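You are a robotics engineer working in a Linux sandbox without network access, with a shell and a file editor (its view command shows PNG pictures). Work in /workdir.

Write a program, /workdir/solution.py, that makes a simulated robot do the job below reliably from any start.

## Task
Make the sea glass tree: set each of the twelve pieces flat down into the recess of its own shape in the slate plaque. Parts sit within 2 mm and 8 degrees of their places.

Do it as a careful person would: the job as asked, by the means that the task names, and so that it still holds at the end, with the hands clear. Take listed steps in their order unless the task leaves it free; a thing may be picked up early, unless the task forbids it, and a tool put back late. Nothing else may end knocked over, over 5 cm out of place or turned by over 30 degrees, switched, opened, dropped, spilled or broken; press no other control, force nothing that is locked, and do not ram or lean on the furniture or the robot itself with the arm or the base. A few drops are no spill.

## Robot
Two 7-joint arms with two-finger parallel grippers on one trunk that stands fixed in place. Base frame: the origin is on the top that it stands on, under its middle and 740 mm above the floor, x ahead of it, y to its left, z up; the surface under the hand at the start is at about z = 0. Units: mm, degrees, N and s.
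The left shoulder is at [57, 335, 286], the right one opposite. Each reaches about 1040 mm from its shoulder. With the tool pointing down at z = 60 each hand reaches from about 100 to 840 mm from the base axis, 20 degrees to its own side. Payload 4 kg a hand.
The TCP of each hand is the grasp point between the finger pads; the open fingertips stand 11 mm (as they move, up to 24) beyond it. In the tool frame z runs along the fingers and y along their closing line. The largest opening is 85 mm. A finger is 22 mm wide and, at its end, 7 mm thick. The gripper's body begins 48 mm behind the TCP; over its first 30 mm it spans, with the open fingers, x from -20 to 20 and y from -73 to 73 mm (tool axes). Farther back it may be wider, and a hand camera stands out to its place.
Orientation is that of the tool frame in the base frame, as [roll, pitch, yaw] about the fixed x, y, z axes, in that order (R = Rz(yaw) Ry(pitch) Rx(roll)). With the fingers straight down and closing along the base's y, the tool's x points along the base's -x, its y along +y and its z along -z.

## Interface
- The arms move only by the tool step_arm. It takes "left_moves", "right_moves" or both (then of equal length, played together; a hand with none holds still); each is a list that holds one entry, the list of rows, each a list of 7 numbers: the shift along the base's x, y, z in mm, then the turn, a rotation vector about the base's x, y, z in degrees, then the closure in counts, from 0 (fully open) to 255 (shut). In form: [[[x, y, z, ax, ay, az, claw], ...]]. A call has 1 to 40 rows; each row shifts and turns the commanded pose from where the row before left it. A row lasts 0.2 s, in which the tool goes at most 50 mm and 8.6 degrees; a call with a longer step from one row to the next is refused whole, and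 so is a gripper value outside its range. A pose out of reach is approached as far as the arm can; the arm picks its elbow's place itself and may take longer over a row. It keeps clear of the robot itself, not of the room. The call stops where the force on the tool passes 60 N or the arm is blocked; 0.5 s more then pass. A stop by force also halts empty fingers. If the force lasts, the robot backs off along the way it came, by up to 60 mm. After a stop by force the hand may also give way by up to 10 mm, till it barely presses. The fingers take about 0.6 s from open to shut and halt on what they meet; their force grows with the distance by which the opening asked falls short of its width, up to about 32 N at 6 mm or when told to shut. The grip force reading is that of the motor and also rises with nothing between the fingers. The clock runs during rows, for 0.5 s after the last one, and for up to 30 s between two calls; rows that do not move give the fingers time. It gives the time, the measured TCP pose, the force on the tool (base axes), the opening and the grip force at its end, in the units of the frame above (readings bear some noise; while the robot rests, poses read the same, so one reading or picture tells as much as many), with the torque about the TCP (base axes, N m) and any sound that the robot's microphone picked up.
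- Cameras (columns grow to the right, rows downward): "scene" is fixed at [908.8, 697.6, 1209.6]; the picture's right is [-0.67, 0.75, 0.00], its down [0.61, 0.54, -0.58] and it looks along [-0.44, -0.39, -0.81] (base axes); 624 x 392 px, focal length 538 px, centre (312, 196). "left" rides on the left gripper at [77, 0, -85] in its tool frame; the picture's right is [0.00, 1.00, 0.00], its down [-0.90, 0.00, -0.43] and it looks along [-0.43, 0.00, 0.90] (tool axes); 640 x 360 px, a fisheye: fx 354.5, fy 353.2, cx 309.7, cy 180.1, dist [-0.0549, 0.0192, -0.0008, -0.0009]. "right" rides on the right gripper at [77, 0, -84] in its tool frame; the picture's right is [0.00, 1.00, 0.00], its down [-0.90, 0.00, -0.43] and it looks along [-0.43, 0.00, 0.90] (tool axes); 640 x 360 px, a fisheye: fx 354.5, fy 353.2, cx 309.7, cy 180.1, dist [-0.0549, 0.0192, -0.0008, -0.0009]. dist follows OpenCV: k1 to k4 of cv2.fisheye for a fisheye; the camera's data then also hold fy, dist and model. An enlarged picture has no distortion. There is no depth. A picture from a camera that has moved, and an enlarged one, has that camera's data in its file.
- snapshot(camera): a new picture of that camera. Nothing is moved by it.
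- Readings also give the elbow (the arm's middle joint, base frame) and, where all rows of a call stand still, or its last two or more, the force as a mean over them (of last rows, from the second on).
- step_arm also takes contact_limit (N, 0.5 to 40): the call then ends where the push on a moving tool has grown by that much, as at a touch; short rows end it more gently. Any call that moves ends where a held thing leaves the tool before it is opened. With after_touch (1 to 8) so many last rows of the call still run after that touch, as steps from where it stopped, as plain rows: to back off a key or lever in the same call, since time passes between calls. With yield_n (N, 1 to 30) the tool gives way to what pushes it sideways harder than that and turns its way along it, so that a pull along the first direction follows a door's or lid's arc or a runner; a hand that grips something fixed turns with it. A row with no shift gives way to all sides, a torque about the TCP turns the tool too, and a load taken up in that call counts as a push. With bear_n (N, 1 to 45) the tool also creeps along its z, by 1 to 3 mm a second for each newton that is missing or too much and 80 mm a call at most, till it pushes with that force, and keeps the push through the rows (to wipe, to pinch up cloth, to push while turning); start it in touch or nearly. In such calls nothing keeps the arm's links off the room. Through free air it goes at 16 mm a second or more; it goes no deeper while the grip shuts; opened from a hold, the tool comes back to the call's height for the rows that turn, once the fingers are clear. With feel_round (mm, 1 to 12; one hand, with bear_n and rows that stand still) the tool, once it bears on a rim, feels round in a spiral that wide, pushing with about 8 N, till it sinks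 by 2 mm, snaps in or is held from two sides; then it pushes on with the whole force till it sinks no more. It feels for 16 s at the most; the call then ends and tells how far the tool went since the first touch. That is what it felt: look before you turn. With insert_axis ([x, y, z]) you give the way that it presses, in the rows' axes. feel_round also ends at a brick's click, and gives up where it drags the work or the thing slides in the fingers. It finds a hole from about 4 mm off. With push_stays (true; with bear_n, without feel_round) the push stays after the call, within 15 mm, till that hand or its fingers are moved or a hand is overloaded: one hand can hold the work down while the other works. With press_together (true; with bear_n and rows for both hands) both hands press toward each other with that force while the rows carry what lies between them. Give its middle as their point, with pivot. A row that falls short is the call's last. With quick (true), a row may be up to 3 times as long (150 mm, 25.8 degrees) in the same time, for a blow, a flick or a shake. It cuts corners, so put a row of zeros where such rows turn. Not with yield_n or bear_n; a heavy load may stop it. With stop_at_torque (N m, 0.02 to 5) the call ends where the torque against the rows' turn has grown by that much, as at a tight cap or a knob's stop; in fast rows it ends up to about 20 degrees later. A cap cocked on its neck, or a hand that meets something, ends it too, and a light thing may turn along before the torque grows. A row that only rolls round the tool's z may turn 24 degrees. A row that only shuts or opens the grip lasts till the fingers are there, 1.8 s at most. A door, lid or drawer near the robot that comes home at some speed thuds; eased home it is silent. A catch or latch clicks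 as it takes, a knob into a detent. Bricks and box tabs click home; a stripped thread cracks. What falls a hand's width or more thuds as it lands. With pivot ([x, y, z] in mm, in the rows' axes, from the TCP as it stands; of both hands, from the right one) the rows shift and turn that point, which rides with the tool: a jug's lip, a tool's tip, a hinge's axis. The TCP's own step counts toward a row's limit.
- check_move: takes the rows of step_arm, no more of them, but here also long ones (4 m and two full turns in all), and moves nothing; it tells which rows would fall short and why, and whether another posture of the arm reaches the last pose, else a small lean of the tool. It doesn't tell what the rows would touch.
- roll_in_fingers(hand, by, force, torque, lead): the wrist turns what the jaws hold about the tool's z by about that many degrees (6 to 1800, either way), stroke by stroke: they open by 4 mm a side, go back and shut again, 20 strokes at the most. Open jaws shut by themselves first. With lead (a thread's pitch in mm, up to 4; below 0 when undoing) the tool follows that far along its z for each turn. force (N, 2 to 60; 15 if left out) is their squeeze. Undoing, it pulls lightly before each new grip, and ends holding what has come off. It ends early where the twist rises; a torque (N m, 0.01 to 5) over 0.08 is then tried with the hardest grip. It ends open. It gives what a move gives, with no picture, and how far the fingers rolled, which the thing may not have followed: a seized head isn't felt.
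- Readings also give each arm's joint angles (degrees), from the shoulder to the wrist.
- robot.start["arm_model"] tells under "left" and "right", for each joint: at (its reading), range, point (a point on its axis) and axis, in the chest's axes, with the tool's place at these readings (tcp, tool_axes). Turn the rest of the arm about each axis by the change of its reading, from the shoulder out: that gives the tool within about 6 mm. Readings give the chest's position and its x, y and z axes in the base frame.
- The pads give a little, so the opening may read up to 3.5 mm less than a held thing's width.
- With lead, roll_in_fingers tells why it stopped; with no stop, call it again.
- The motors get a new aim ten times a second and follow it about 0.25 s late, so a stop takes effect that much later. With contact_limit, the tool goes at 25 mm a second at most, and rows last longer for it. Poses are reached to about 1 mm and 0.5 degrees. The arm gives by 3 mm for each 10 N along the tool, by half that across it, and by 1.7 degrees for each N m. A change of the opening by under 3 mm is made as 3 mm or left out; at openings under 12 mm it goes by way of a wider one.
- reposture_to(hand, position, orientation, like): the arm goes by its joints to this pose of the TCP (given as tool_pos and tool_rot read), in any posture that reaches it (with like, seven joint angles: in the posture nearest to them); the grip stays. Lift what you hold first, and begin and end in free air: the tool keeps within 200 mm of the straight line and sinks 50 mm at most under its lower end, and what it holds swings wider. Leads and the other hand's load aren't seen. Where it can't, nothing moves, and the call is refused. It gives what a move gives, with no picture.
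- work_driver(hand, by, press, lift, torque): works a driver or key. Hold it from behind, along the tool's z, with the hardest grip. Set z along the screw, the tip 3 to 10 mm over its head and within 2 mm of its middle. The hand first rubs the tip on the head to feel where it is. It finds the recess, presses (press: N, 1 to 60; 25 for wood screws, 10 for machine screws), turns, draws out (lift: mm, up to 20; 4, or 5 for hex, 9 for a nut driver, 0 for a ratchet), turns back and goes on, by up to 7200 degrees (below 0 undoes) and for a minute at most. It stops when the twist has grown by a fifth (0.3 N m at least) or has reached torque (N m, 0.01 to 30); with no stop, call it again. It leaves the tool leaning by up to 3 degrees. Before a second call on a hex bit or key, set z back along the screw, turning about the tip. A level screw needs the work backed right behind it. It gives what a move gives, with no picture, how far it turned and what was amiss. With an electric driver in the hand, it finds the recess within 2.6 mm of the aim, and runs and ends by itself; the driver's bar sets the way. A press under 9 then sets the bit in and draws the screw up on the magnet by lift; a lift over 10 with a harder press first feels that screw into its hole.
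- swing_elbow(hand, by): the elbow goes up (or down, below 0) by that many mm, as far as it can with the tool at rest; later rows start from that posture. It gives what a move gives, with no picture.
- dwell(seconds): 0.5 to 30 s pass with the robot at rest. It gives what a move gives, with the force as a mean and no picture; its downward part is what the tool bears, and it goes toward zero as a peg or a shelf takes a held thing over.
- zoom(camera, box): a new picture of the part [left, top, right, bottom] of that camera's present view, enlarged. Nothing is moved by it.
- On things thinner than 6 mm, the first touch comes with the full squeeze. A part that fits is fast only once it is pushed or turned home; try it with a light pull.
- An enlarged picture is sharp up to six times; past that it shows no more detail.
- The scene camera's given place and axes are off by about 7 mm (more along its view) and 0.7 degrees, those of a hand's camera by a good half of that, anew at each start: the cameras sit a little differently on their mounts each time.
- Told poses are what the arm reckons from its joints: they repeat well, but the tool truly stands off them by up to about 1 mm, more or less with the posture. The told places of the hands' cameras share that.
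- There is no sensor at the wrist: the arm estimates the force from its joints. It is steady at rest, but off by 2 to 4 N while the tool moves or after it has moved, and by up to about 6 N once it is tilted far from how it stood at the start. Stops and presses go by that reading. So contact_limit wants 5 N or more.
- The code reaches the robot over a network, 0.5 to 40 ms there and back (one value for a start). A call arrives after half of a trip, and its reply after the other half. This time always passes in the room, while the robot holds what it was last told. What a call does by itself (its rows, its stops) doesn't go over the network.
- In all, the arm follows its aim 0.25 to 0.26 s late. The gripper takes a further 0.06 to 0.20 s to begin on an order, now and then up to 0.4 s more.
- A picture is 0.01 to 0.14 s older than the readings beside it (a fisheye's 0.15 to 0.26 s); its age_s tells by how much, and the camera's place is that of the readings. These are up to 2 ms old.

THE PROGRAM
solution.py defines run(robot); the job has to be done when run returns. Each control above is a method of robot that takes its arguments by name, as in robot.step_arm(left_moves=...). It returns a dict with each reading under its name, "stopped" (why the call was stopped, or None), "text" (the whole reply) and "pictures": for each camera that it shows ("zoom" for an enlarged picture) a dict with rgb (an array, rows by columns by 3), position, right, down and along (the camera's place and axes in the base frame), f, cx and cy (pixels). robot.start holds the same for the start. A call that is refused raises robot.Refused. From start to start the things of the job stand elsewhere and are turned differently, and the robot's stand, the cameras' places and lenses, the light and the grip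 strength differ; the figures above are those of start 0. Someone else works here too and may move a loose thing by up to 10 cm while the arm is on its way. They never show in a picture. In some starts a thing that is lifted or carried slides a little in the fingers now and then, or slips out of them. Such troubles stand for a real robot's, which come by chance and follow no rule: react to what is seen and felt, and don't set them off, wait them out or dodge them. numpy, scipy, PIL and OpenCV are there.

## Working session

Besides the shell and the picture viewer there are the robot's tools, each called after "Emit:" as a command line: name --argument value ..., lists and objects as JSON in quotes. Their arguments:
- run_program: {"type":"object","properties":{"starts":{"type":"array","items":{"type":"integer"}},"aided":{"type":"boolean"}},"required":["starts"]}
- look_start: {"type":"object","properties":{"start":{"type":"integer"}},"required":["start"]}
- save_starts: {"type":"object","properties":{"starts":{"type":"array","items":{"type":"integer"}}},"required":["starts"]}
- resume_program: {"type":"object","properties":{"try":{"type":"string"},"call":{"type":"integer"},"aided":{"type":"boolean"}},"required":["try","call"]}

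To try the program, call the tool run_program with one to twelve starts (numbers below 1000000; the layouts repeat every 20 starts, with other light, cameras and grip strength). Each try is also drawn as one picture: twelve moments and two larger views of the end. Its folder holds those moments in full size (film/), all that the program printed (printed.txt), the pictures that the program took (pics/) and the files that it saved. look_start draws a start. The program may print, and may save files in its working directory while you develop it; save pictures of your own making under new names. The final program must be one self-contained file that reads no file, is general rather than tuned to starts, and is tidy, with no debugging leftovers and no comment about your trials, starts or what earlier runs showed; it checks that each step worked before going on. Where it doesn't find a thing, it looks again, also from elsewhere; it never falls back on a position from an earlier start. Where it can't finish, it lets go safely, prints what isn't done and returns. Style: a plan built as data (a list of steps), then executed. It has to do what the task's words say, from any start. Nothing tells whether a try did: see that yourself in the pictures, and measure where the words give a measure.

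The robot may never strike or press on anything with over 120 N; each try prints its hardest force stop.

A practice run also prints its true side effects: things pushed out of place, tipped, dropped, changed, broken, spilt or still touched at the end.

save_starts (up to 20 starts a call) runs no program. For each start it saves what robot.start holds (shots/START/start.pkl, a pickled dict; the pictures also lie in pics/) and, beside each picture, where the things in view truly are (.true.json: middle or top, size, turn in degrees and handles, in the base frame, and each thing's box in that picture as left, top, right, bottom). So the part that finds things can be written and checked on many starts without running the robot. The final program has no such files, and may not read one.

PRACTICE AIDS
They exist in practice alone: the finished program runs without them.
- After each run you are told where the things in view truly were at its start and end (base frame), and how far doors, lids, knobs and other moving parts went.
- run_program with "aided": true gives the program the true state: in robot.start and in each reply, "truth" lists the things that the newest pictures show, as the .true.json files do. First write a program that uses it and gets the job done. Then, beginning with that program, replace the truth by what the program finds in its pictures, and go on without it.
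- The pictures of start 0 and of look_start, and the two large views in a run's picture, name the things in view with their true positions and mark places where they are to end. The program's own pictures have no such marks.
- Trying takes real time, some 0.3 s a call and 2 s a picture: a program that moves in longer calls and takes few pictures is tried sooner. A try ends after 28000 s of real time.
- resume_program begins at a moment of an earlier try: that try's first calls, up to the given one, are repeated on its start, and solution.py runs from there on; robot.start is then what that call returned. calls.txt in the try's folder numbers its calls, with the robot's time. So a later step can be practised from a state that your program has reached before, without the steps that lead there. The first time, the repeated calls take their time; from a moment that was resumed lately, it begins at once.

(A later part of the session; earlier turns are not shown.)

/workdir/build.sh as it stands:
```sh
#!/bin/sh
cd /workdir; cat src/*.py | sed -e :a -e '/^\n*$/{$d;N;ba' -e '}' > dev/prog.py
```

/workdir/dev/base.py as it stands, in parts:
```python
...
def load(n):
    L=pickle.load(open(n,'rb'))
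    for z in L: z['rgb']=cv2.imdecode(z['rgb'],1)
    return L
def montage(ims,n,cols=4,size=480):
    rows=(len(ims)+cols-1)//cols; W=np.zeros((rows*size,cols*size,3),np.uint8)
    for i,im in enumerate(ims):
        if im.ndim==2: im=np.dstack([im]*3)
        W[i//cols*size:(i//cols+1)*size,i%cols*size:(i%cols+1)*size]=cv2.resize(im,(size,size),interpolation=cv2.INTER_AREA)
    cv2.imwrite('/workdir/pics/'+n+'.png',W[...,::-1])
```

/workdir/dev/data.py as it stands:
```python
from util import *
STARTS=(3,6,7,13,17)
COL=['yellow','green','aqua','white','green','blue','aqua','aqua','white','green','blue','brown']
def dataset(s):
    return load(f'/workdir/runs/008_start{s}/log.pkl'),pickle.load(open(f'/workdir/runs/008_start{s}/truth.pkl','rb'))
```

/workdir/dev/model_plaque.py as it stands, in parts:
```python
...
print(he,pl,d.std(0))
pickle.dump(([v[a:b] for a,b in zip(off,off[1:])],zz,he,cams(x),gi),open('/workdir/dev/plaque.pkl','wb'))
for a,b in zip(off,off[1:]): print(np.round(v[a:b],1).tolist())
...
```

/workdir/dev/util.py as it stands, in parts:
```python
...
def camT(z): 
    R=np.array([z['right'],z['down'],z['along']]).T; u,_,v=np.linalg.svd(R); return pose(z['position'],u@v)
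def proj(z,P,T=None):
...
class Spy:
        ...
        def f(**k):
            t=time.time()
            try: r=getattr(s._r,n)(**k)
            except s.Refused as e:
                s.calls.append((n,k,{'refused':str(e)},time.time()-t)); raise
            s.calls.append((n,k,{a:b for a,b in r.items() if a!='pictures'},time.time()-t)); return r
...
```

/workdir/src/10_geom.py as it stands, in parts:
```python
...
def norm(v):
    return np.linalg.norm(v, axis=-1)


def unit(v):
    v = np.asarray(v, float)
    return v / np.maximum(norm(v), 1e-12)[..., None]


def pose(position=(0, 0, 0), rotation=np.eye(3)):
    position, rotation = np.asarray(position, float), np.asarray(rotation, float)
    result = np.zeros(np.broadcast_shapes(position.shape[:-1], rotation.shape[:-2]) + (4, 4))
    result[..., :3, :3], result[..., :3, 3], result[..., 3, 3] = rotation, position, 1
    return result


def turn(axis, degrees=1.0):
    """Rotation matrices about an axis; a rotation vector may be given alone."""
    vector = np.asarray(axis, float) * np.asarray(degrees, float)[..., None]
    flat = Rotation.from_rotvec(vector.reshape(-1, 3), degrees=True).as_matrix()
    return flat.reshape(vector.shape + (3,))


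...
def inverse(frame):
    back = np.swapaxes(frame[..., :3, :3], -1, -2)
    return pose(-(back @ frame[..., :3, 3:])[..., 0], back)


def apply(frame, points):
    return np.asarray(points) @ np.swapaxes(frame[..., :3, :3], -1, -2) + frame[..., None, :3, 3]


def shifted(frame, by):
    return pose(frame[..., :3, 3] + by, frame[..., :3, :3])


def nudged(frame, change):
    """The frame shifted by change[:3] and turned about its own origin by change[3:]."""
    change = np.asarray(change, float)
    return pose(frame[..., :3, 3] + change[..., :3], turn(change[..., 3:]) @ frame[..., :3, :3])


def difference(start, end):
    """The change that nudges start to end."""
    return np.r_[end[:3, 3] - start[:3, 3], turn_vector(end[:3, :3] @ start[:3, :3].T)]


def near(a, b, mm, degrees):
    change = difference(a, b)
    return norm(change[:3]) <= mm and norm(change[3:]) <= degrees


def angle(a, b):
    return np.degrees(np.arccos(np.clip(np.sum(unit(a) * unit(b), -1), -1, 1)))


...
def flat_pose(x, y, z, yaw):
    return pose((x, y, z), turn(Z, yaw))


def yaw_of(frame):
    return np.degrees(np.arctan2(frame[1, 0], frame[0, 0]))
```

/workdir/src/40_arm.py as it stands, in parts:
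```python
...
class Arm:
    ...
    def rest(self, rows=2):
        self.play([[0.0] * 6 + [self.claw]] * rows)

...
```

View /workdir/pics/a.png

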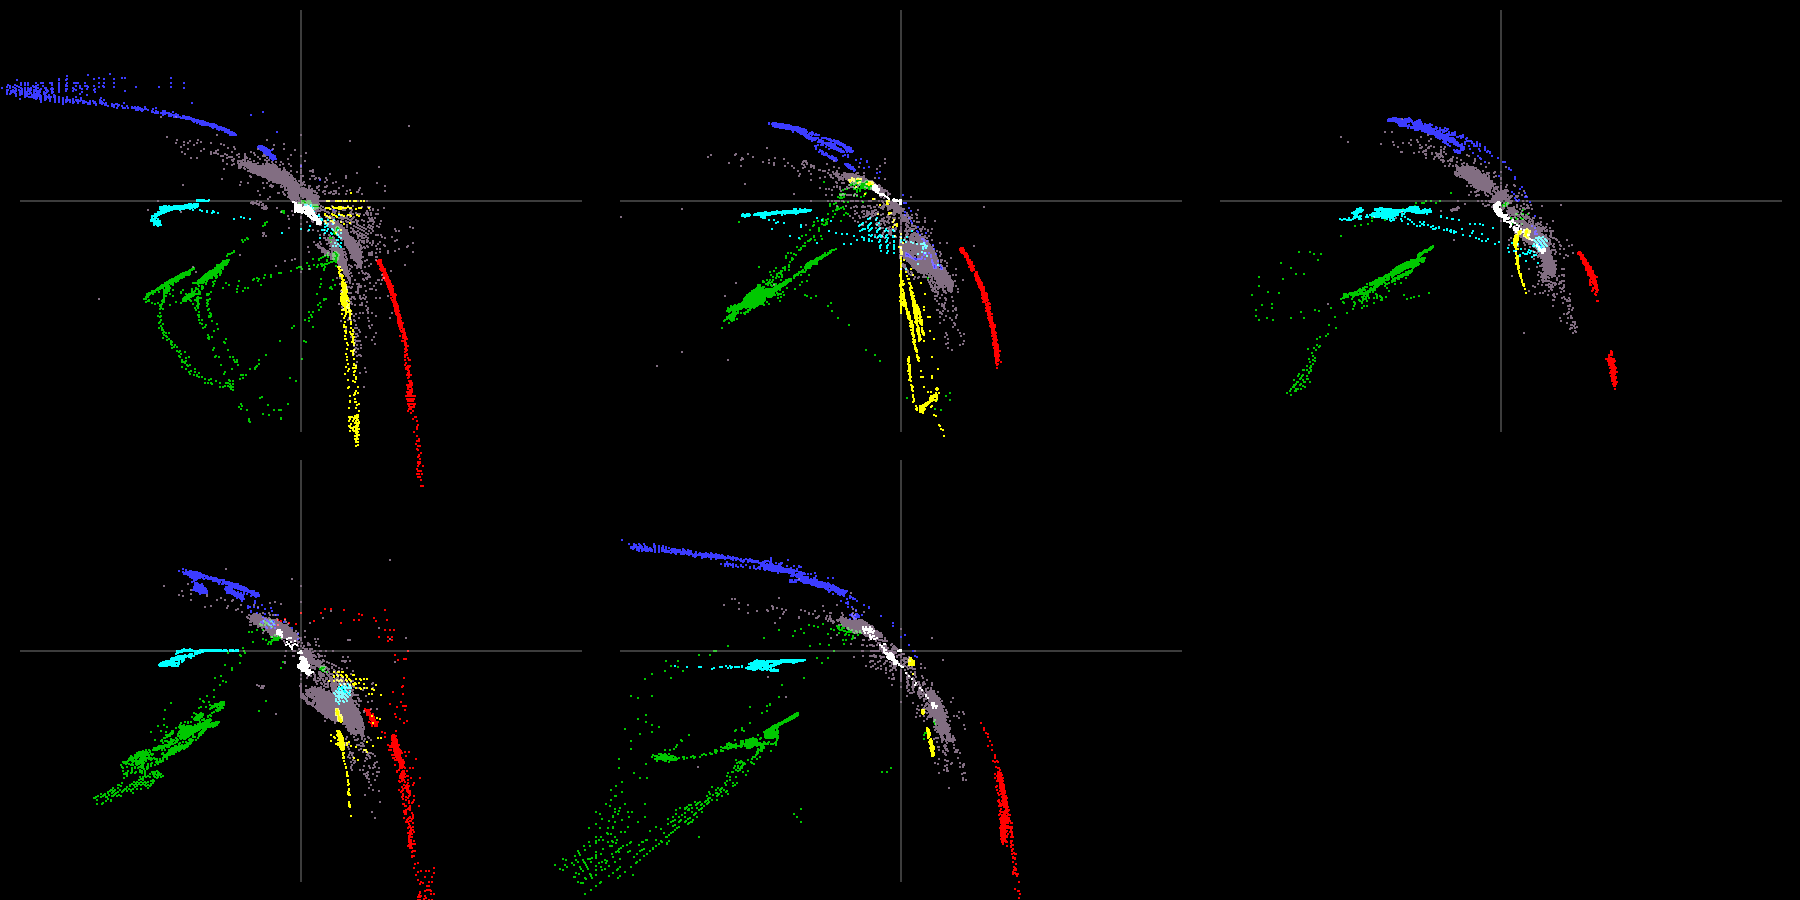

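```bash
cd /workdir; python3 - <<'E'
import pickle,numpy as np
P=pickle.load(open('dev/plaque.pkl','rb'))[0]
COL=['yellow','green','aqua','white','green','blue','aqua','aqua','white','green','blue','brown']
NM=['yellow star','green tip','aqua wedge','white wedge','green sail','blue bar','aqua hexagon','aqua sail','white block','green pentagon','blue sail','brown trunk']
lines=[]
for p,n in zip(P,NM):
    p=p/1.007
    s=f'    "{n}": ['+', '.join(f'({a:.1f}, {b:.1f})' for a,b in p)+'],'
    if len(s)>100:
        i=s[:100].rfind('), ')+2; s=s[:i]+'\n'+' '*(len(n)+9)+s[i+1:]
    lines.append(s)
open('src/20_things.py','w').write('''# ---------------------------------------------------------------- the things of the job

# The recesses' corners in the plaque's frame. A name begins with the piece's colour.
RECESSES = {
'''+'\n'.join(lines)+'''
}
PLAQUE_SIZE, BOARD_SIZE = (236, 284, 16), (170, 240, 18)
RECESS_FLOOR, RECESS_LIP = 11.1, 15.0
THICKNESS, CLEARANCE, CORNER_RADIUS = 13.0, 0.9, 1.5
# A piece's rounded side: (height from its middle, inset from its outline).
PROFILE = ((-6.5, 0.9), (-6.2, 0.3), (-5.5, 0.0), (4.5, 0.0), (5.5, 0.3), (6.2, 1.0), (6.5, 2.0))


def sides_of(polygon):
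    """Outward normals of a counter-clockwise polygon's sides, and their distances."""
    along = unit(np.roll(polygon, -1, 0) - polygon)
    normals = np.c_[along[:, 1], -along[:, 0]]
    return normals, np.sum(normals * polygon, 1)


def inset(polygon, by):
    normals = sides_of(polygon)[0]
    before = np.roll(normals, 1, 0)
    return polygon - by * (normals + before) / (1 + np.sum(normals * before, 1))[:, None]


def at_height(points, z):
    return np.c_[points, np.broadcast_to(z, len(points))]


class Solid:
    """A convex prism: a polygon between two heights in a frame."""

    def __init__(self, polygon, low, high, frame=np.eye(4), normals=None):
        normals = sides_of(polygon)[0] if normals is None else normals
        rotation = frame[:3, :3]
        self.frame = frame
        self.corners = apply(frame, np.r_[at_height(polygon, low), at_height(polygon, high)])
        self.normals = np.r_[at_height(normals, 0), [Z, -Z]] @ rotation.T
        self.offsets = (self.corners @ self.normals.T).max(0)
        self.edges = np.r_[np.cross(self.normals[:-2], rotation[:, 2]), [rotation[:, 2]]]
        self.middle = self.corners.mean(0)
        self.radius = norm(self.corners - self.middle).max()

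    def outside(self, points):
        """How far points lie outside; negative inside."""
        return (points @ self.normals.T - self.offsets).max(-1)

    def hides(self, points, eye, margin=0.6):
        rays = eye - points
        start = (points + 2 * unit(rays)) @ self.normals.T - self.offsets - margin
        slope = rays @ self.normals.T
        crossing = -start / np.where(np.abs(slope) < 1e-9, 1e-9, slope)
        enter = np.where(slope < 0, crossing, 0).max(-1)
        leave = np.where(slope >= 0, crossing, 1).min(-1)
        return np.maximum(enter, 0) < leave


def rectangle(half_x, half_y):
    return np.array([(1, -1), (1, 1), (-1, 1), (-1, -1)], float) * (half_x, half_y)


def slab(frame, size):
    return Solid(rectangle(size[0] / 2, size[1] / 2), 0, size[2], frame)


def post(x, y, radius, height):
    return Solid(radius * turn(Z, np.arange(0, 360, 30))[:, :2, 0], 0, height, pose((x, y, 0)))


ROBOT_FEET = [post(60, 330, 50, 340), post(60, -330, 50, 340), post(0, 0, 60, 340)]


class Piece:
    """A piece's shape, in a frame at its middle with z out of its upper face."""

    def __init__(self, name):
        self.name, self.colour = name, name.split()[0]
        self.recess = np.array(RECESSES[name])
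        moments = cv2.moments(self.recess.astype(np.float32))
        middle = np.array([moments["m10"], moments["m01"]]) / moments["m00"]
        self.seat = pose((*middle, RECESS_FLOOR + THICKNESS / 2))
        self.normals = sides_of(self.recess)[0]
        core = inset(self.recess - middle, CLEARANCE + CORNER_RADIUS)
        before = np.roll(self.normals, 1, 0)
        spokes = np.array([(turn(Z, angle(a, b) * share) @ (*a, 0))[:2]
                           for a, b in zip(before, self.normals) for share in (0, 1 / 3, 2 / 3, 1)])
        core = np.repeat(core, 4, 0)
        self.outline = core + CORNER_RADIUS * spokes
        self.skin = np.concatenate([at_height(core + (CORNER_RADIUS - by) * spokes, z)
                                    for z, by in PROFILE])
        self.facets = np.r_[self.normals, unit(self.normals + before)]
        self.tips = (self.outline[1::4] + self.outline[2::4]) / 2

    def solid(self, frame):
        return Solid(self.outline, -THICKNESS / 2, THICKNESS / 2, frame, self.facets)


PIECES = [Piece(name) for name in RECESSES]

# The gripper: the pads' half width and length, and the shape of the rest.
PAD_HALF, PAD_LENGTH = 11.0, 37.5


def tip_depth(width):
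    """How far the fingertips stand beyond the TCP at this opening."""
    return np.sqrt(57.0 ** 2 - ((np.asarray(width) - 11.9) / 2) ** 2) - 32.2


def hand_boxes(shut, wide):
    """Boxes (lowest corners, highest corners) in the tool frame that hold the hand while its
    opening goes from shut to wide. The two pads come first, then the rest of the fingers."""
    shut, wide = np.broadcast_arrays(np.asarray(shut, float), np.asarray(wide, float))
    tip, inner, outer, same = tip_depth(shut), shut / 2, wide / 2, np.ones_like(shut)
    boxes = []
    for half, near_side, far_side, first, last in ((PAD_HALF, 0, 7.5, 0, PAD_LENGTH),
                                                   (8, 7, 14.5, 5, 40), (15, 1, 33, 38, 58)):
        for sign in (1, -1):
            sides = np.sort([sign * (inner + near_side), sign * (outer + far_side)], 0)
            boxes.append([(-half * same, sides[0], tip_depth(wide) - last),
                          (half * same, sides[1], tip - first)])
    reach = np.minimum(outer + 48, 75)
    boxes.append([(-20 * same, -reach, -90 * same), (20 * same, reach, tip - 56)])
    for low, high in (((-56, -40, -135), (40, 40, -72)), ((40, -23, -115), (98, 23, -72)),
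                      ((-47, -47, -310), (47, 47, -130)), ((0, -48, -165), (78, 48, -120))):
        boxes.append([[value * same for value in corner] for corner in (low, high)])
    return np.moveaxis(np.array(boxes), (1, 0, 2), (0, -2, -1))


def hand_solids(tool, width, count=7):
    solids = []
    for low, high in list(zip(*hand_boxes(width, width)))[:count]:
        polygon = rectangle(*(high - low)[:2] / 2) + (low + high)[:2] / 2
        solids.append(Solid(polygon, low[2], high[2], tool))
    return solids


''')
E
cat > src/30_vision.py <<'E'
# ---------------------------------------------------------------- pictures


class View:
    """An enlarged picture with its camera's pose and what may block its sight."""

    def __init__(self, picture, correction=np.eye(4), screens=()):
        axes = np.array([picture["right"], picture["down"], picture["along"]]).T
        self.told = pose(picture["position"], Rotation.from_matrix(axes).as_matrix())
        self.camera = self.told @ correction
        self.focal, self.centre = picture["f"], np.array([picture["cx"], picture["cy"]])
        self.size = np.array(picture["rgb"].shape[1::-1])
        self.screens = list(screens)
        logs = np.log(cv2.GaussianBlur(picture["rgb"].astype(np.float32), (0, 0), 0.9) + 12)
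        red, green, blue = cv2.split(logs)
        self.tones = cv2.merge([(red + green + blue) / 3, red - green, blue - green])

    @property
    def eye(self):
        return self.camera[:3, 3]

    def project(self, points):
        local = (points - self.eye) @ self.camera[:3, :3]
        return local[..., :2] / np.maximum(local[..., 2:], 1) * self.focal + self.centre

    def rays(self, pixels):
        local = (pixels - self.centre) / self.focal
        return unit(np.concatenate([local, np.ones_like(local[..., :1])], -1) @ self.camera[:3, :3].T)

    def sample(self, points, image=None):
        """The picture's values at a two-dimensional array of points."""
        pixels = self.project(points).astype(np.float32)
        return cv2.remap(self.tones if image is None else image, pixels, None, cv2.INTER_LINEAR,
                         borderMode=cv2.BORDER_REPLICATE)

    def sees(self, points, solids=(), margin=0.6):
        pixels = self.project(points)
        seen = np.all((pixels > 4) & (pixels < self.size - 5), -1)
        for solid in [*self.screens, *solids]:
            seen &= ~solid.hides(points, self.eye, margin)
        return seen

    def silhouette(self, points, shrink=1):
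        mask = np.zeros(self.size[::-1] // shrink, np.uint8)
        hull = cv2.convexHull((self.project(points) / shrink).astype(np.float32))
        return cv2.fillConvexPoly(mask, np.round(hull).astype(np.int32), 1) > 0


def likeness(tones, colour):
    """How much each pixel leans to a colour; only contrasts in it have a meaning."""
    light, red, blue = np.moveaxis(tones, -1, 0)
    if colour == "green":
        return np.clip(np.minimum(-red, 0.25 * red - blue), -0.02, 0.3)
    if colour == "aqua":
        return np.clip(np.minimum(-0.45 * red - np.abs(blue) * 1.4, -0.5 * red + blue), -0.02, 0.2)
    if colour == "blue":
        return np.clip(blue + 0.12 * red + 0.08 * (light - 5), 0.05, 0.55)
    if colour == "brown":
        return np.clip(red + 0.1 * blue, 0.12, 0.45)
    if colour == "yellow":
        return np.clip(np.minimum(-0.22 * blue - 0.9 * np.abs(red - 0.04) + 0.15, -blue), 0, 0.35)
    return np.clip(0.3 * (light - 4.8) - 0.8 * np.hypot(red - 0.01, blue + 0.02), -0.2, 0.3)


# ---------------------------------------------------------------- fitting models to edges


@dataclass
class Fit:
    frame: np.ndarray
    error: float        # typical distance of the model's edges from the picture's, in mm
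    seen: float         # share of the model's edges that is in sight
    piece: Piece = None


def peak_offsets(evidence, steps):
    """Where each row of evidence peaks, between its samples."""
    best = evidence[:, 1:-1].argmax(1) + 1
    before, top, after = (evidence[np.arange(len(best)), best + i] for i in (-1, 0, 1))
    between = np.clip(0.5 * (after - before) / np.maximum(2 * top - before - after, 1e-9), -1, 1)
    return steps[best] + between * (steps[1] - steps[0])


def fit_edges(views, frame, measure, reaches, freedom, slack=0.35):
    """Moves a frame till a model's edges lie on those in the pictures.

    measure(view, frame, reach) gives edge points, their normals across the line of sight, how
    far along these the picture's edge lies, and the share seen. freedom is how far the frame
    is expected to be off: three shifts and three turns, or a matrix with such moves as columns.
    """
    start, count = frame, len(views)
    freedom = np.diag(freedom) if np.ndim(freedom) == 1 else freedom
    stiffness = np.eye(6 + 3 * count) / slack ** 2
    stiffness[:6, :6] = np.linalg.inv(freedom @ freedom.T)
    state = np.zeros(6 + 3 * count)
    for reach in reaches:
        rows, offsets, shares = [], [], []
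        for i, view in enumerate(views):
            own = slice(6 + 3 * i, 9 + 3 * i)
            there = shifted(frame, state[own])
            points, normals, found, share = measure(view, there, reach)
            row = np.zeros((len(points), len(state)))
            row[:, :3] = row[:, own] = normals
            row[:, 3:6] = np.radians(np.cross(points - there[:3, 3], normals))
            rows.append(row)
            offsets.append(found)
            shares.append(share)
        rows, offsets = np.concatenate(rows), np.concatenate(offsets)
        if len(rows) < 10:
            return Fit(start, 9.0, 0.0)
        step = np.zeros(len(state))
        for scale in (1.0, 0.5, 0.25, 0.15):
            spread = max(scale * reach, 0.15)
            weights = 6 / (1 + ((offsets - rows @ step) / spread) ** 2) ** 2
            step = np.linalg.solve(rows.T @ (rows * weights[:, None]) + stiffness,
                                   rows.T @ (weights * offsets) - stiffness @ state)
        frame = nudged(frame, step[:6])
        state = np.r_[difference(start, frame), (state + step)[6:]]
    error = np.minimum(np.abs(offsets - rows @ step), 0.8).mean()
    return Fit(frame, float(error), float(np.mean(shares)))


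def side_points(polygon, spacing, skip):
    """Points along a polygon's sides, clear of the corners, and the outward normals there."""
    points, normals = [], []
    for a, b, normal in zip(polygon, np.roll(polygon, -1, 0), sides_of(polygon)[0]):
        length = norm(b - a)
        along = np.linspace(skip, length - skip, max(int((length - 2 * skip) / spacing) + 1, 2))
        points += list(a + along[:, None] * (b - a) / length)
        normals += [normal] * len(along)
    return np.array(points), np.array(normals)


def measure_sides(view, frame, reach, points, normals, heights, signal, solids):
    """Finds upright sides where signal(tones) falls outward. heights are those of the edge
    that shows where the normal points to the camera and where it points away."""
    outward = at_height(normals, 0) @ frame[:3, :3].T
    facing = np.sum(outward * (view.eye - apply(frame, at_height(points, 0))), 1) > 0
    points = apply(frame, at_height(points, np.where(facing, *heights)))
    seen = view.sees(points, solids, 1.0 + reach / 2)
    if not seen.any():
        return points[seen], outward[seen], np.zeros(0), 0.0
    points, outward = points[seen], outward[seen]
    across = unit(np.cross(np.cross(frame[:3, 2], outward), points - view.eye))
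    across *= np.sign(np.sum(across * outward, 1))[:, None]
    steps = np.linspace(-reach, reach, 41)
    values = signal(view.sample(points[:, None] + steps[:, None] * across[:, None]))
    fall = -ndimage.gaussian_filter1d(values, 1.0, axis=1, order=1, mode="nearest")
    return points, across, peak_offsets(fall, steps), seen.mean()


LEVEL = np.array([20, 20, 0.01, 0.001, 0.001, 10])
FREE = np.array([20, 20, 20, 10, 10, 10.0])


def fit_plaque(views, frame, empty, solids=(), reaches=(5, 3, 1.5, 1), freedom=LEVEL):
    """Fits the plaque by the bright floors of its empty recesses."""
    points, normals = map(np.concatenate, zip(*(side_points(p.recess, 2.5, 2.2) for p in empty)))

    def measure(view, there, reach):
        return measure_sides(view, there, reach, points, normals, (RECESS_LIP, RECESS_FLOOR),
                             lambda tones: np.exp(tones[..., 0]), solids)

    return fit_edges(views, frame, measure, reaches, freedom)


def fit_board(views, frame, solids=(), reaches=(8, 4, 2, 1.5)):
    """Fits a board by the rim of its bright, warm top."""
    points, normals = side_points(rectangle(BOARD_SIZE[0] / 2, BOARD_SIZE[1] / 2), 6, 6)

    def measure(view, there, reach):
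        return measure_sides(view, there, reach, points, normals, (BOARD_SIZE[2] - 0.2,) * 2,
                             lambda tones: np.exp(tones[..., 0] + tones[..., 1]), solids)

    return fit_edges(views, frame, measure, reaches, LEVEL, slack=1.0)


# ---------------------------------------------------------------- fitting pieces

TONE_WEIGHTS = np.float32([0.3, 1.3, 1.0])
SHRINK = 4


def small_tones(view):
    return cv2.resize(view.tones, tuple(view.size // SHRINK), interpolation=cv2.INTER_AREA)


def palette(tones, count):
    """A few tones that stand for all of these."""
    tones = tones[::max(len(tones) // 1500, 1)] * TONE_WEIGHTS
    chosen = [np.median(tones, 0)]
    distances = norm(tones - chosen[0])
    for _ in range(count - 1):
        chosen.append(tones[np.argsort(distances)[int(0.985 * (len(tones) - 1))]])
        distances = np.minimum(distances, norm(tones - chosen[-1]))
    return np.array(chosen)


def belonging(tones, inner, outer):
    """From -1 to 1: whether tones are nearer to the inner palette than to the outer."""
    flat = (tones * TONE_WEIGHTS).reshape(-1, 3)
    mine, other = (np.sqrt(np.maximum(((flat ** 2).sum(1)[:, None] - 2 * flat @ p.T
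                                       + (p ** 2).sum(1)).min(1), 0)) for p in (inner, outer))
    return ((other - mine) / (other + mine + 0.02)).reshape(tones.shape[:-1])


def contour(view, piece, frame, count=72):
    """Points of the piece on its outline in a view, and the outward normals there."""
    skin = apply(frame, piece.skin)
    pixels = view.project(skin)
    hull = cv2.convexHull(pixels.astype(np.float32), returnPoints=False)[:, 0]
    hull = np.r_[hull, hull[0]]
    arc = np.r_[0, np.cumsum(norm(np.diff(pixels[hull], axis=0)))]
    places = (np.arange(count) + 0.5) / count * arc[-1]
    index = np.searchsorted(arc, places) - 1
    first, along = skin[hull[index]], np.diff(skin[hull], axis=0)[index]
    points = first + along * ((places - arc[index]) / np.diff(arc)[index])[:, None]
    normals = unit(np.cross(along, points - view.eye))
    return points, normals * np.sign(np.sum(normals * (points - frame[:3, 3]), 1))[:, None]


def fit_piece(views, piece, frame, solids=(), reaches=(3, 2, 1.5, 1.2, 1.2), freedom=FREE):
    """Fits a piece by its outline, told from its surroundings by their tones."""

    def measure(view, there, reach):
        points, normals = contour(view, piece, there)
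        seen = view.sees(points, solids) & view.sees(points - normals, solids)
        if seen.sum() < 8:
            return points[:0], normals[:0], np.zeros(0), 0.0
        points, normals = points[seen], normals[seen]
        middle = there[:3, 3] + 0 * points
        deep = points - 0.6 * reach * normals
        inner = deep[:, None] + np.linspace(0, 0.8, 8)[:, None] * (middle - deep)[:, None]
        outer = points[:, None] + (0.6 * reach + np.arange(8) * 0.5)[:, None] * normals[:, None]
        inner, outer = (palette(view.sample(p).reshape(-1, 3), n) for p, n in ((inner, 8), (outer, 14)))
        steps = np.linspace(-reach, reach, 33)
        tones = view.sample(points[:, None] + steps[:, None] * normals[:, None])
        region = np.cumsum(belonging(tones, inner, outer), 1) * (steps[1] - steps[0])
        change = norm(ndimage.gaussian_filter1d(tones * TONE_WEIGHTS, 1.0, axis=1, order=1,
                                                mode="nearest"))
        change /= change.max(1, keepdims=True) + 1e-6
        return points, normals, peak_offsets(region + 0.8 * change, steps), seen.mean()

    fit = fit_edges(views, frame, measure, reaches, freedom)
    fit.piece = piece
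    return fit


def blob(view, colour, point, solids):
    """The pixels of the coloured thing that shows near a point, or None."""
    tones = small_tones(view)
    rows, columns = np.indices(tones.shape[:2])
    pixels = np.stack([columns, rows], -1) * SHRINK + (SHRINK - 1) / 2
    rays = view.rays(pixels)
    there = view.eye + rays * norm(point - view.eye)
    free = view.sees(there, margin=1.5)
    away = norm(there - point)
    score = cv2.GaussianBlur(likeness(tones, colour), (0, 0), 1.5)
    if (free & (away < 14)).sum() < 30 or (free & (away > 30)).sum() < 30:
        return None
    top = np.percentile(score[free & (away < 14)], 85)
    ground = np.percentile(score[free & (away > 30)], 80)
    mask = free & (score > (top + ground) / 2)
    for _ in range(3):
        labels = ndimage.label(ndimage.binary_opening(mask & (away < 36), iterations=2))[0]
        votes = np.bincount(labels[away < 14], minlength=2)
        if votes[1:].max() < 10:
            return None
        mask = labels == votes[1:].argmax() + 1
        core = ndimage.binary_erosion(mask, iterations=2)
        middle = there[mask].mean(0)
        around = (free & (norm(there - middle) > 20) & ~ndimage.binary_dilation(mask, iterations=8)
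                  & (score < (top + ground) / 2))
        if core.sum() < 10 or around.sum() < 30:
            return None
        kept, mask = mask, free & (belonging(tones, palette(tones[core], 6), palette(tones[around], 20)) > 0)
    return pixels[kept]


def trial_rotations():
    """Rotations spread over all the ways a piece can lie, stand or lean."""
    tips = [(0, 0), (180, 0)] + [(tilt, heading) for tilt in range(18, 180, 18)
                                 for heading in np.linspace(0, 360, int(20 * np.sin(np.radians(tilt))) + 1,
                                                            endpoint=False)]
    tilt, heading = np.array(tips).T
    tipped = turn(Z, heading) @ turn(Y, tilt)
    return (tipped[:, None] @ turn(Z, np.arange(0, 360, 15))).reshape(-1, 3, 3)


TRIAL_ROTATIONS = trial_rotations()


def guesses(piece, normals, offsets, count=4):
    """Poses in which a piece best touches the planes that bound its blobs, with their costs."""
    corners = np.r_[at_height(piece.tips, -5.8), at_height(piece.tips, 5.4)]

    def misfit(rotations, places):
        turned = corners @ np.swapaxes(rotations, 1, 2)
        heights = turned @ normals.T
        levers = np.take_along_axis(turned, heights.argmax(1)[..., None], 1)
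        return offsets - heights.max(1) - places @ normals.T, levers

    def cost(gaps):
        return np.log1p((gaps / np.where(gaps > 0, 0.8, 1.2)) ** 2).mean(1)

    rotations = TRIAL_ROTATIONS
    gaps = misfit(rotations, np.zeros((len(rotations), 3)))[0]
    places = gaps @ np.linalg.pinv(normals).T
    best = np.argsort(cost(gaps - places @ normals.T))[:150]
    rotations, places = rotations[best], places[best]
    for _ in range(8):
        gaps, levers = misfit(rotations, places)
        rows = np.concatenate([np.broadcast_to(normals, levers.shape),
                               np.radians(np.cross(levers, normals))], -1)
        weighted = np.swapaxes(rows / (1 + gaps ** 2)[..., None], 1, 2)
        steps = np.linalg.solve(weighted @ rows + 0.02 * np.eye(6), weighted @ gaps[..., None])[..., 0]
        rotations, places = turn(steps[:, 3:]) @ rotations, places + steps[:, :3]
    costs, frames, result = cost(misfit(rotations, places)[0]), pose(places, rotations), []
    for i in np.argsort(costs):
        if not any(near(frames[i], other, 99, 20) for _, other in result):
            result.append((costs[i], frames[i]))
            if len(result) == count:
                break
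    return result


def recognise(views, pieces, point, solids):
    """Fits of these pieces, all of one colour, to the thing near a point; the best first."""
    normals, offsets, useful = [], [], []
    for view in views:
        pixels = blob(view, pieces[0].colour, point, solids)
        if pixels is None:
            continue
        spokes = turn(Z, np.arange(0, 360, 15))[:, :2, 0]
        touching = pixels[(pixels @ spokes.T).argmax(0)] + spokes * SHRINK / 2
        planes = unit(np.cross(view.rays(touching + spokes[:, ::-1] * (-1, 1)), view.rays(touching)))
        normals.append(planes)
        offsets.append(planes @ view.eye)
        useful.append(view)
    if len(useful) < 2:
        return []
    normals, offsets = np.concatenate(normals), np.concatenate(offsets)
    trials = sorted(((cost, piece, frame) for piece in pieces
                     for cost, frame in guesses(piece, normals, offsets)), key=lambda t: t[0])
    trials = [t for t in trials[:6] if t[0] < trials[0][0] + 0.45]
    fits = [fit_piece(useful, piece, frame, solids) for _, piece, frame in trials]
    return sorted(fits, key=lambda fit: fit.error)


E
./build.sh; cd dev; cat >> data.py <<'E'
def mkview(z,corr=np.eye(4)):
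    v=View(z,corr); v.screens=hand_solids(z['tool'],z['width']); return v
def truth_frames(tr):
    pl=[flat_pose(*t['centre'][:2],0,t['yaw']) for t in tr if 'plaque' in t['name']][0]
    return pl,[flat_pose(*t['centre'][:2],0,t['yaw']) for t in tr if 'board' in t['name']]
def draw(z,v,piece,frame,solids=(),im=None,col=(255,0,255)):
    im=z['rgb'].copy() if im is None else im
    p,n=contour(v,piece,frame,120); s=v.sees(p,solids)
    for u,ok in zip(v.project(p),s): cv2.circle(im,tuple(np.round(u).astype(int)),2,col if ok else (0,0,0),-1)
    return im
E
cat > t_cal.py <<'E'
from data import *
out={}
for s in (0,)+STARTS:
    if s: L,tr=dataset(s); pl,bo=truth_frames(tr)
    else: L=load('/workdir/runs/007_start0/log.pkl'); pl=flat_pose(315,115,0,90)
    obs=[]
    for z in L:
        if z['kind']!='plaque': continue
        v=mkview(z); f=fit_plaque([v],pl,PIECES,reaches=(10,8,5,3)); f=fit_plaque([v],f.frame,PIECES,reaches=(3,2,1.5,1),freedom=FREE)
        if f.error<.3 and f.seen>.5: obs.append((z['hand'],v.told,inverse(v.told)@f.frame))
        else: print('bad',s,z.get('st'),round(f.error,2),round(f.seen,2),end='; ')
    def res(x):
        P=nudged(pl,[x[12],x[13],0,0,0,x[14]])
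        return np.r_[np.concatenate([difference(P,T@nudged(np.eye(4),x[:6] if h=='left' else x[6:12])@M)/[.4,.4,.4,.15,.15,.08] for h,T,M in obs]),x[:12]/np.tile([4,4,4,.5,.5,.5],2)]
    x=least_squares(res,np.zeros(15)).x; print('\n',s,len(obs),x,(res(x)[:-12].reshape(-1,6)*[.4,.4,.4,.15,.15,.08]).std(0))
    out[s]=dict(left=nudged(np.eye(4),x[:6]),right=nudged(np.eye(4),x[6:12]),plaque=nudged(pl,[x[12],x[13],0,0,0,x[14]]))
pickle.dump(out,open('cal.pkl','wb'))
E
time python3 t_cal.py
```

```text
 0 14 [ 2.93 -2.85 -2.96 -0.24  0.5   0.01  0.52  1.07  8.64  0.17  0.3  -0.08  0.03 -0.25 -0.07] [0.22 0.34 0.23 0.11 0.09 0.02]
bad 3 3 9.0 0.0; bad 3 3 0.15 0.37; 
 3 6 [-0.84  2.03  3.81  0.19  0.24  0.85  1.6  -0.74  6.53 -0.37 -0.23  0.05  0.05  0.84  0.06] [0.18 0.4  0.35 0.1  0.08 0.02]
bad 6 3 0.43 0.13; bad 6 3 9.0 0.0; 
 6 6 [ 1.78 -3.76 -7.1  -0.69  0.2  -0.13  1.1   2.78 -6.05 -0.2   0.32 -0.15  0.63 -0.17  0.33] [0.09 0.23 0.19 0.07 0.09 0.01]
bad 7 2 0.17 0.39; bad 7 3 0.52 0.34; bad 7 3 9.0 0.0; 
 7 5 [ 4.14  1.05  5.22 -0.16  0.24 -0.17  5.22 -0.57  2.03 -0.22 -0.02 -0.1   1.17  0.28 -0.24] [0.22 0.2  0.33 0.09 0.1  0.05]
bad 13 3 0.16 0.39; bad 13 3 9.0 0.0; 
 13 5 [ 1.34 -1.19 -1.13 -0.02  0.1   0.18 -0.9  -1.86 -7.85 -0.17  0.61 -0.1  -0.45 -0.11  0.52] [0.04 0.1  0.05 0.1  0.05 0.02]
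bad 17 3 0.43 0.31; bad 17 3 0.12 0.15; 
 17 6 [ 1.31 -1.51 -5.79 -0.25 -0.55  0.14 -3.41 -1.85  2.83 -0.54 -0.06  0.25 -0.98  0.79  0.47] [0.2  0.15 0.28 0.08 0.05 0.01]
real	0m5.657s
user	0m5.090s
sys	0m0.510s
```

```bash
cd /workdir/dev; cat > t_rec.py <<'E'
from data import *
cal=pickle.load(open('cal.pkl','rb')); rng=np.random.default_rng(0)
def box_truth(p,f):
    lo,hi=p.outline.min(0),p.outline.max(0); c=apply(f,[[*(lo+hi)/2,0]])[0]
    return c,yaw_of(f),angle(f[:3,2],Z)
ims=[];keep=[]
for s in (0,)+STARTS:
    if s: L,tr=dataset(s); pl,bo=truth_frames(tr)
    else: L=load('/workdir/runs/007_start0/log.pkl'); bo=[flat_pose(330,-130,0,90),flat_pose(330,360,0,90)]
    solids=[slab(cal[s]['plaque'],PLAQUE_SIZE)]+[slab(b,BOARD_SIZE) for b in bo]+ROBOT_FEET
    for k in range(12):
        Zs=[z for z in L if z['kind']=='piece' and z['k']==k]; t=Zs[0]['t']
        V=[mkview(z,cal[s][z['hand']]) for z in Zs]
        t0=time.time()
        F=recognise(V,[p for p in PIECES if p.colour==COL[k]],np.array(t['centre'])+rng.normal(0,3,3),solids)
        if not F: print(s,k,len(V),'none'); ims+=[z['rgb'] for z in Zs[:2]]; continue
        f=F[0]; c,yaw,tilt=box_truth(f.piece,f.frame)
        oth=[g for g in F[1:] if g.piece is not f.piece or not near(g.frame,f.frame,3,12)]
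        dy=(yaw-t['yaw']+180)%360-180
        bad=f.piece is not PIECES[k] or abs(tilt-t['tilt'])>3 or norm(c-t['centre'])>2.2 or abs(dy)>3
        if not bad: keep.append((s,k,f.frame))
        if bad or f.error>.2 or (oth and oth[0].error<1.3*f.error):
            print(s,k,len(V),'BAD' if bad else '   ',PIECES.index(f.piece),(c-t['centre']).round(1),round(dy,1),round(tilt,1),t['tilt'],'err',round(f.error,2),round(f.seen,2),[round(g.error,2) for g in oth[:2]],round(time.time()-t0,1))
            if bad: ims+=[draw(z,v,f.piece,f.frame,solids) for z,v in list(zip(Zs,V))[:2]]
print(len(keep)); pickle.dump(keep,open('fits.pkl','wb'))
if ims: montage(ims[:24],'a',6,300)
E
time python3 t_rec.py
```

```text
0 0 3 BAD 0 [ 0.5  0.3 -0. ] 0.1 5.4 0 err 0.19 1.0 [0.35] 0.4
0 1 3     1 [ 0.4 -0.3  1. ] 0.1 89.7 90 err 0.18 1.0 [0.19, 0.23] 0.5
0 5 1 none
3 0 3 BAD 0 [-1.  -0.2 -1. ] -146.5 99.2 64 err 0.39 0.93 [0.48, 0.5] 0.3
3 2 4     2 [-0.1  0.6  0.3] 0.2 2.6 0 err 0.22 1.0 [0.55] 0.7
3 5 4     5 [0.4 1.  0.9] -1.0 88.6 90 err 0.22 0.92 [0.3, 0.32] 0.6
3 8 4 BAD 8 [-0.2  0.5 -0.3] -1.1 10.0 0 err 0.35 0.93 [0.37, 0.41] 0.5
3 9 4     9 [ 0.4  1.  -0.2] 0.3 2.2 0 err 0.21 0.8 [0.33, 0.45] 0.7
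3 11 4 BAD 11 [0.6 1.4 0. ] 0.1 3.8 0 err 0.21 1.0 [0.35, 0.37] 0.5
6 0 4     0 [ 0.4 -0.2  0.2] 1.0 51.6 52 err 0.23 1.0 [0.35, 0.36] 0.5
6 1 4 BAD 1 [ 1.1  0.3 -0.3] -0.2 3.5 0 err 0.15 0.95 [0.22, 0.28] 0.6
6 2 4 BAD 2 [-0.4 -0.3  0.1] 0.7 3.1 0 err 0.2 0.92 [0.44] 0.6
6 5 4 BAD 5 [-0.7  0.1 -0.2] 0.3 3.2 0 err 0.26 1.0 [0.37, 0.39] 0.6
6 6 4 BAD 6 [-0.   0.1  0.3] -0.0 4.6 0 err 0.25 1.0 [0.46] 0.6
6 10 4 BAD 10 [0.7 0.3 0.1] -0.3 4.5 0 err 0.22 1.0 [0.4] 0.5
7 0 4 BAD 0 [ 1.4  0.6 -0.4] 1.0 3.4 0 err 0.23 1.0 [0.34, 0.41] 0.4
7 1 4 BAD 1 [ 1.4  0.6 -0.5] 0.4 3.4 0 err 0.14 1.0 [0.21, 0.27] 0.4
7 5 4     5 [ 1.1  0.6 -0. ] 0.3 2.1 0 err 0.2 1.0 [0.31, 0.33] 0.5
7 8 4 BAD 8 [ 1.4 -0.  -0.7] -0.5 4.9 0 err 0.19 1.0 [0.33, 0.44] 0.5
7 10 4     10 [ 1.  -0.1 -1.1] 0.1 1.7 0 err 0.2 1.0 [0.4] 0.5
7 11 4 BAD 11 [0.9 0.6 0.2] -0.2 5.9 0 err 0.21 0.92 [0.36] 0.4
13 0 4     0 [-0.9  0.2 -0.3] 0.4 2.9 0 err 0.22 0.85 [0.4, 0.42] 0.5
13 2 3     2 [-1.1 -0.3  0.7] 0.4 2.4 0 err 0.21 1.0 [0.36] 0.4
13 5 3     5 [-0.7  0.2  0.8] 0.0 2.7 0 err 0.22 1.0 [0.39, 0.41] 0.5
13 7 3 BAD 7 [-2.3  0.7  1.2] 0.4 1.3 0 err 0.15 1.0 [0.42] 0.4
13 11 3 BAD 11 [-1.2 -0.5  2.1] 0.3 87.7 90 err 0.18 0.94 [0.25, 0.36] 0.3
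17 0 4 BAD 0 [-0.3  1.2 -0.8] 0.1 3.2 0 err 0.2 1.0 [0.42] 0.4
17 2 4 BAD 2 [-0.9  1.3  0.1] 0.5 3.3 0 err 0.21 1.0 [0.36] 0.5
17 4 4 BAD 4 [-1.5  1.5  1.6] -1.2 88.6 90 err 0.2 0.91 [0.46] 0.4
17 6 4     6 [-1.   1.7  0.1] -0.4 0.4 0 err 0.21 0.98 [0.44, 0.46] 0.5
17 9 4     9 [-1.2  1.3 -0.7] 0.1 1.2 0 err 0.23 1.0 [0.41] 0.5
17 10 4     10 [-0.4  0.3 -0.6] 0.3 89.8 90 err 0.22 0.89 [0.34, 0.4] 0.5
17 11 4     11 [-0.8  0.6  0.6] 1.1 59.5 58 err 0.22 0.91 [0.3, 0.5] 0.4
53
real	0m36.580s
user	0m58.116s
sys	0m0.342s
```

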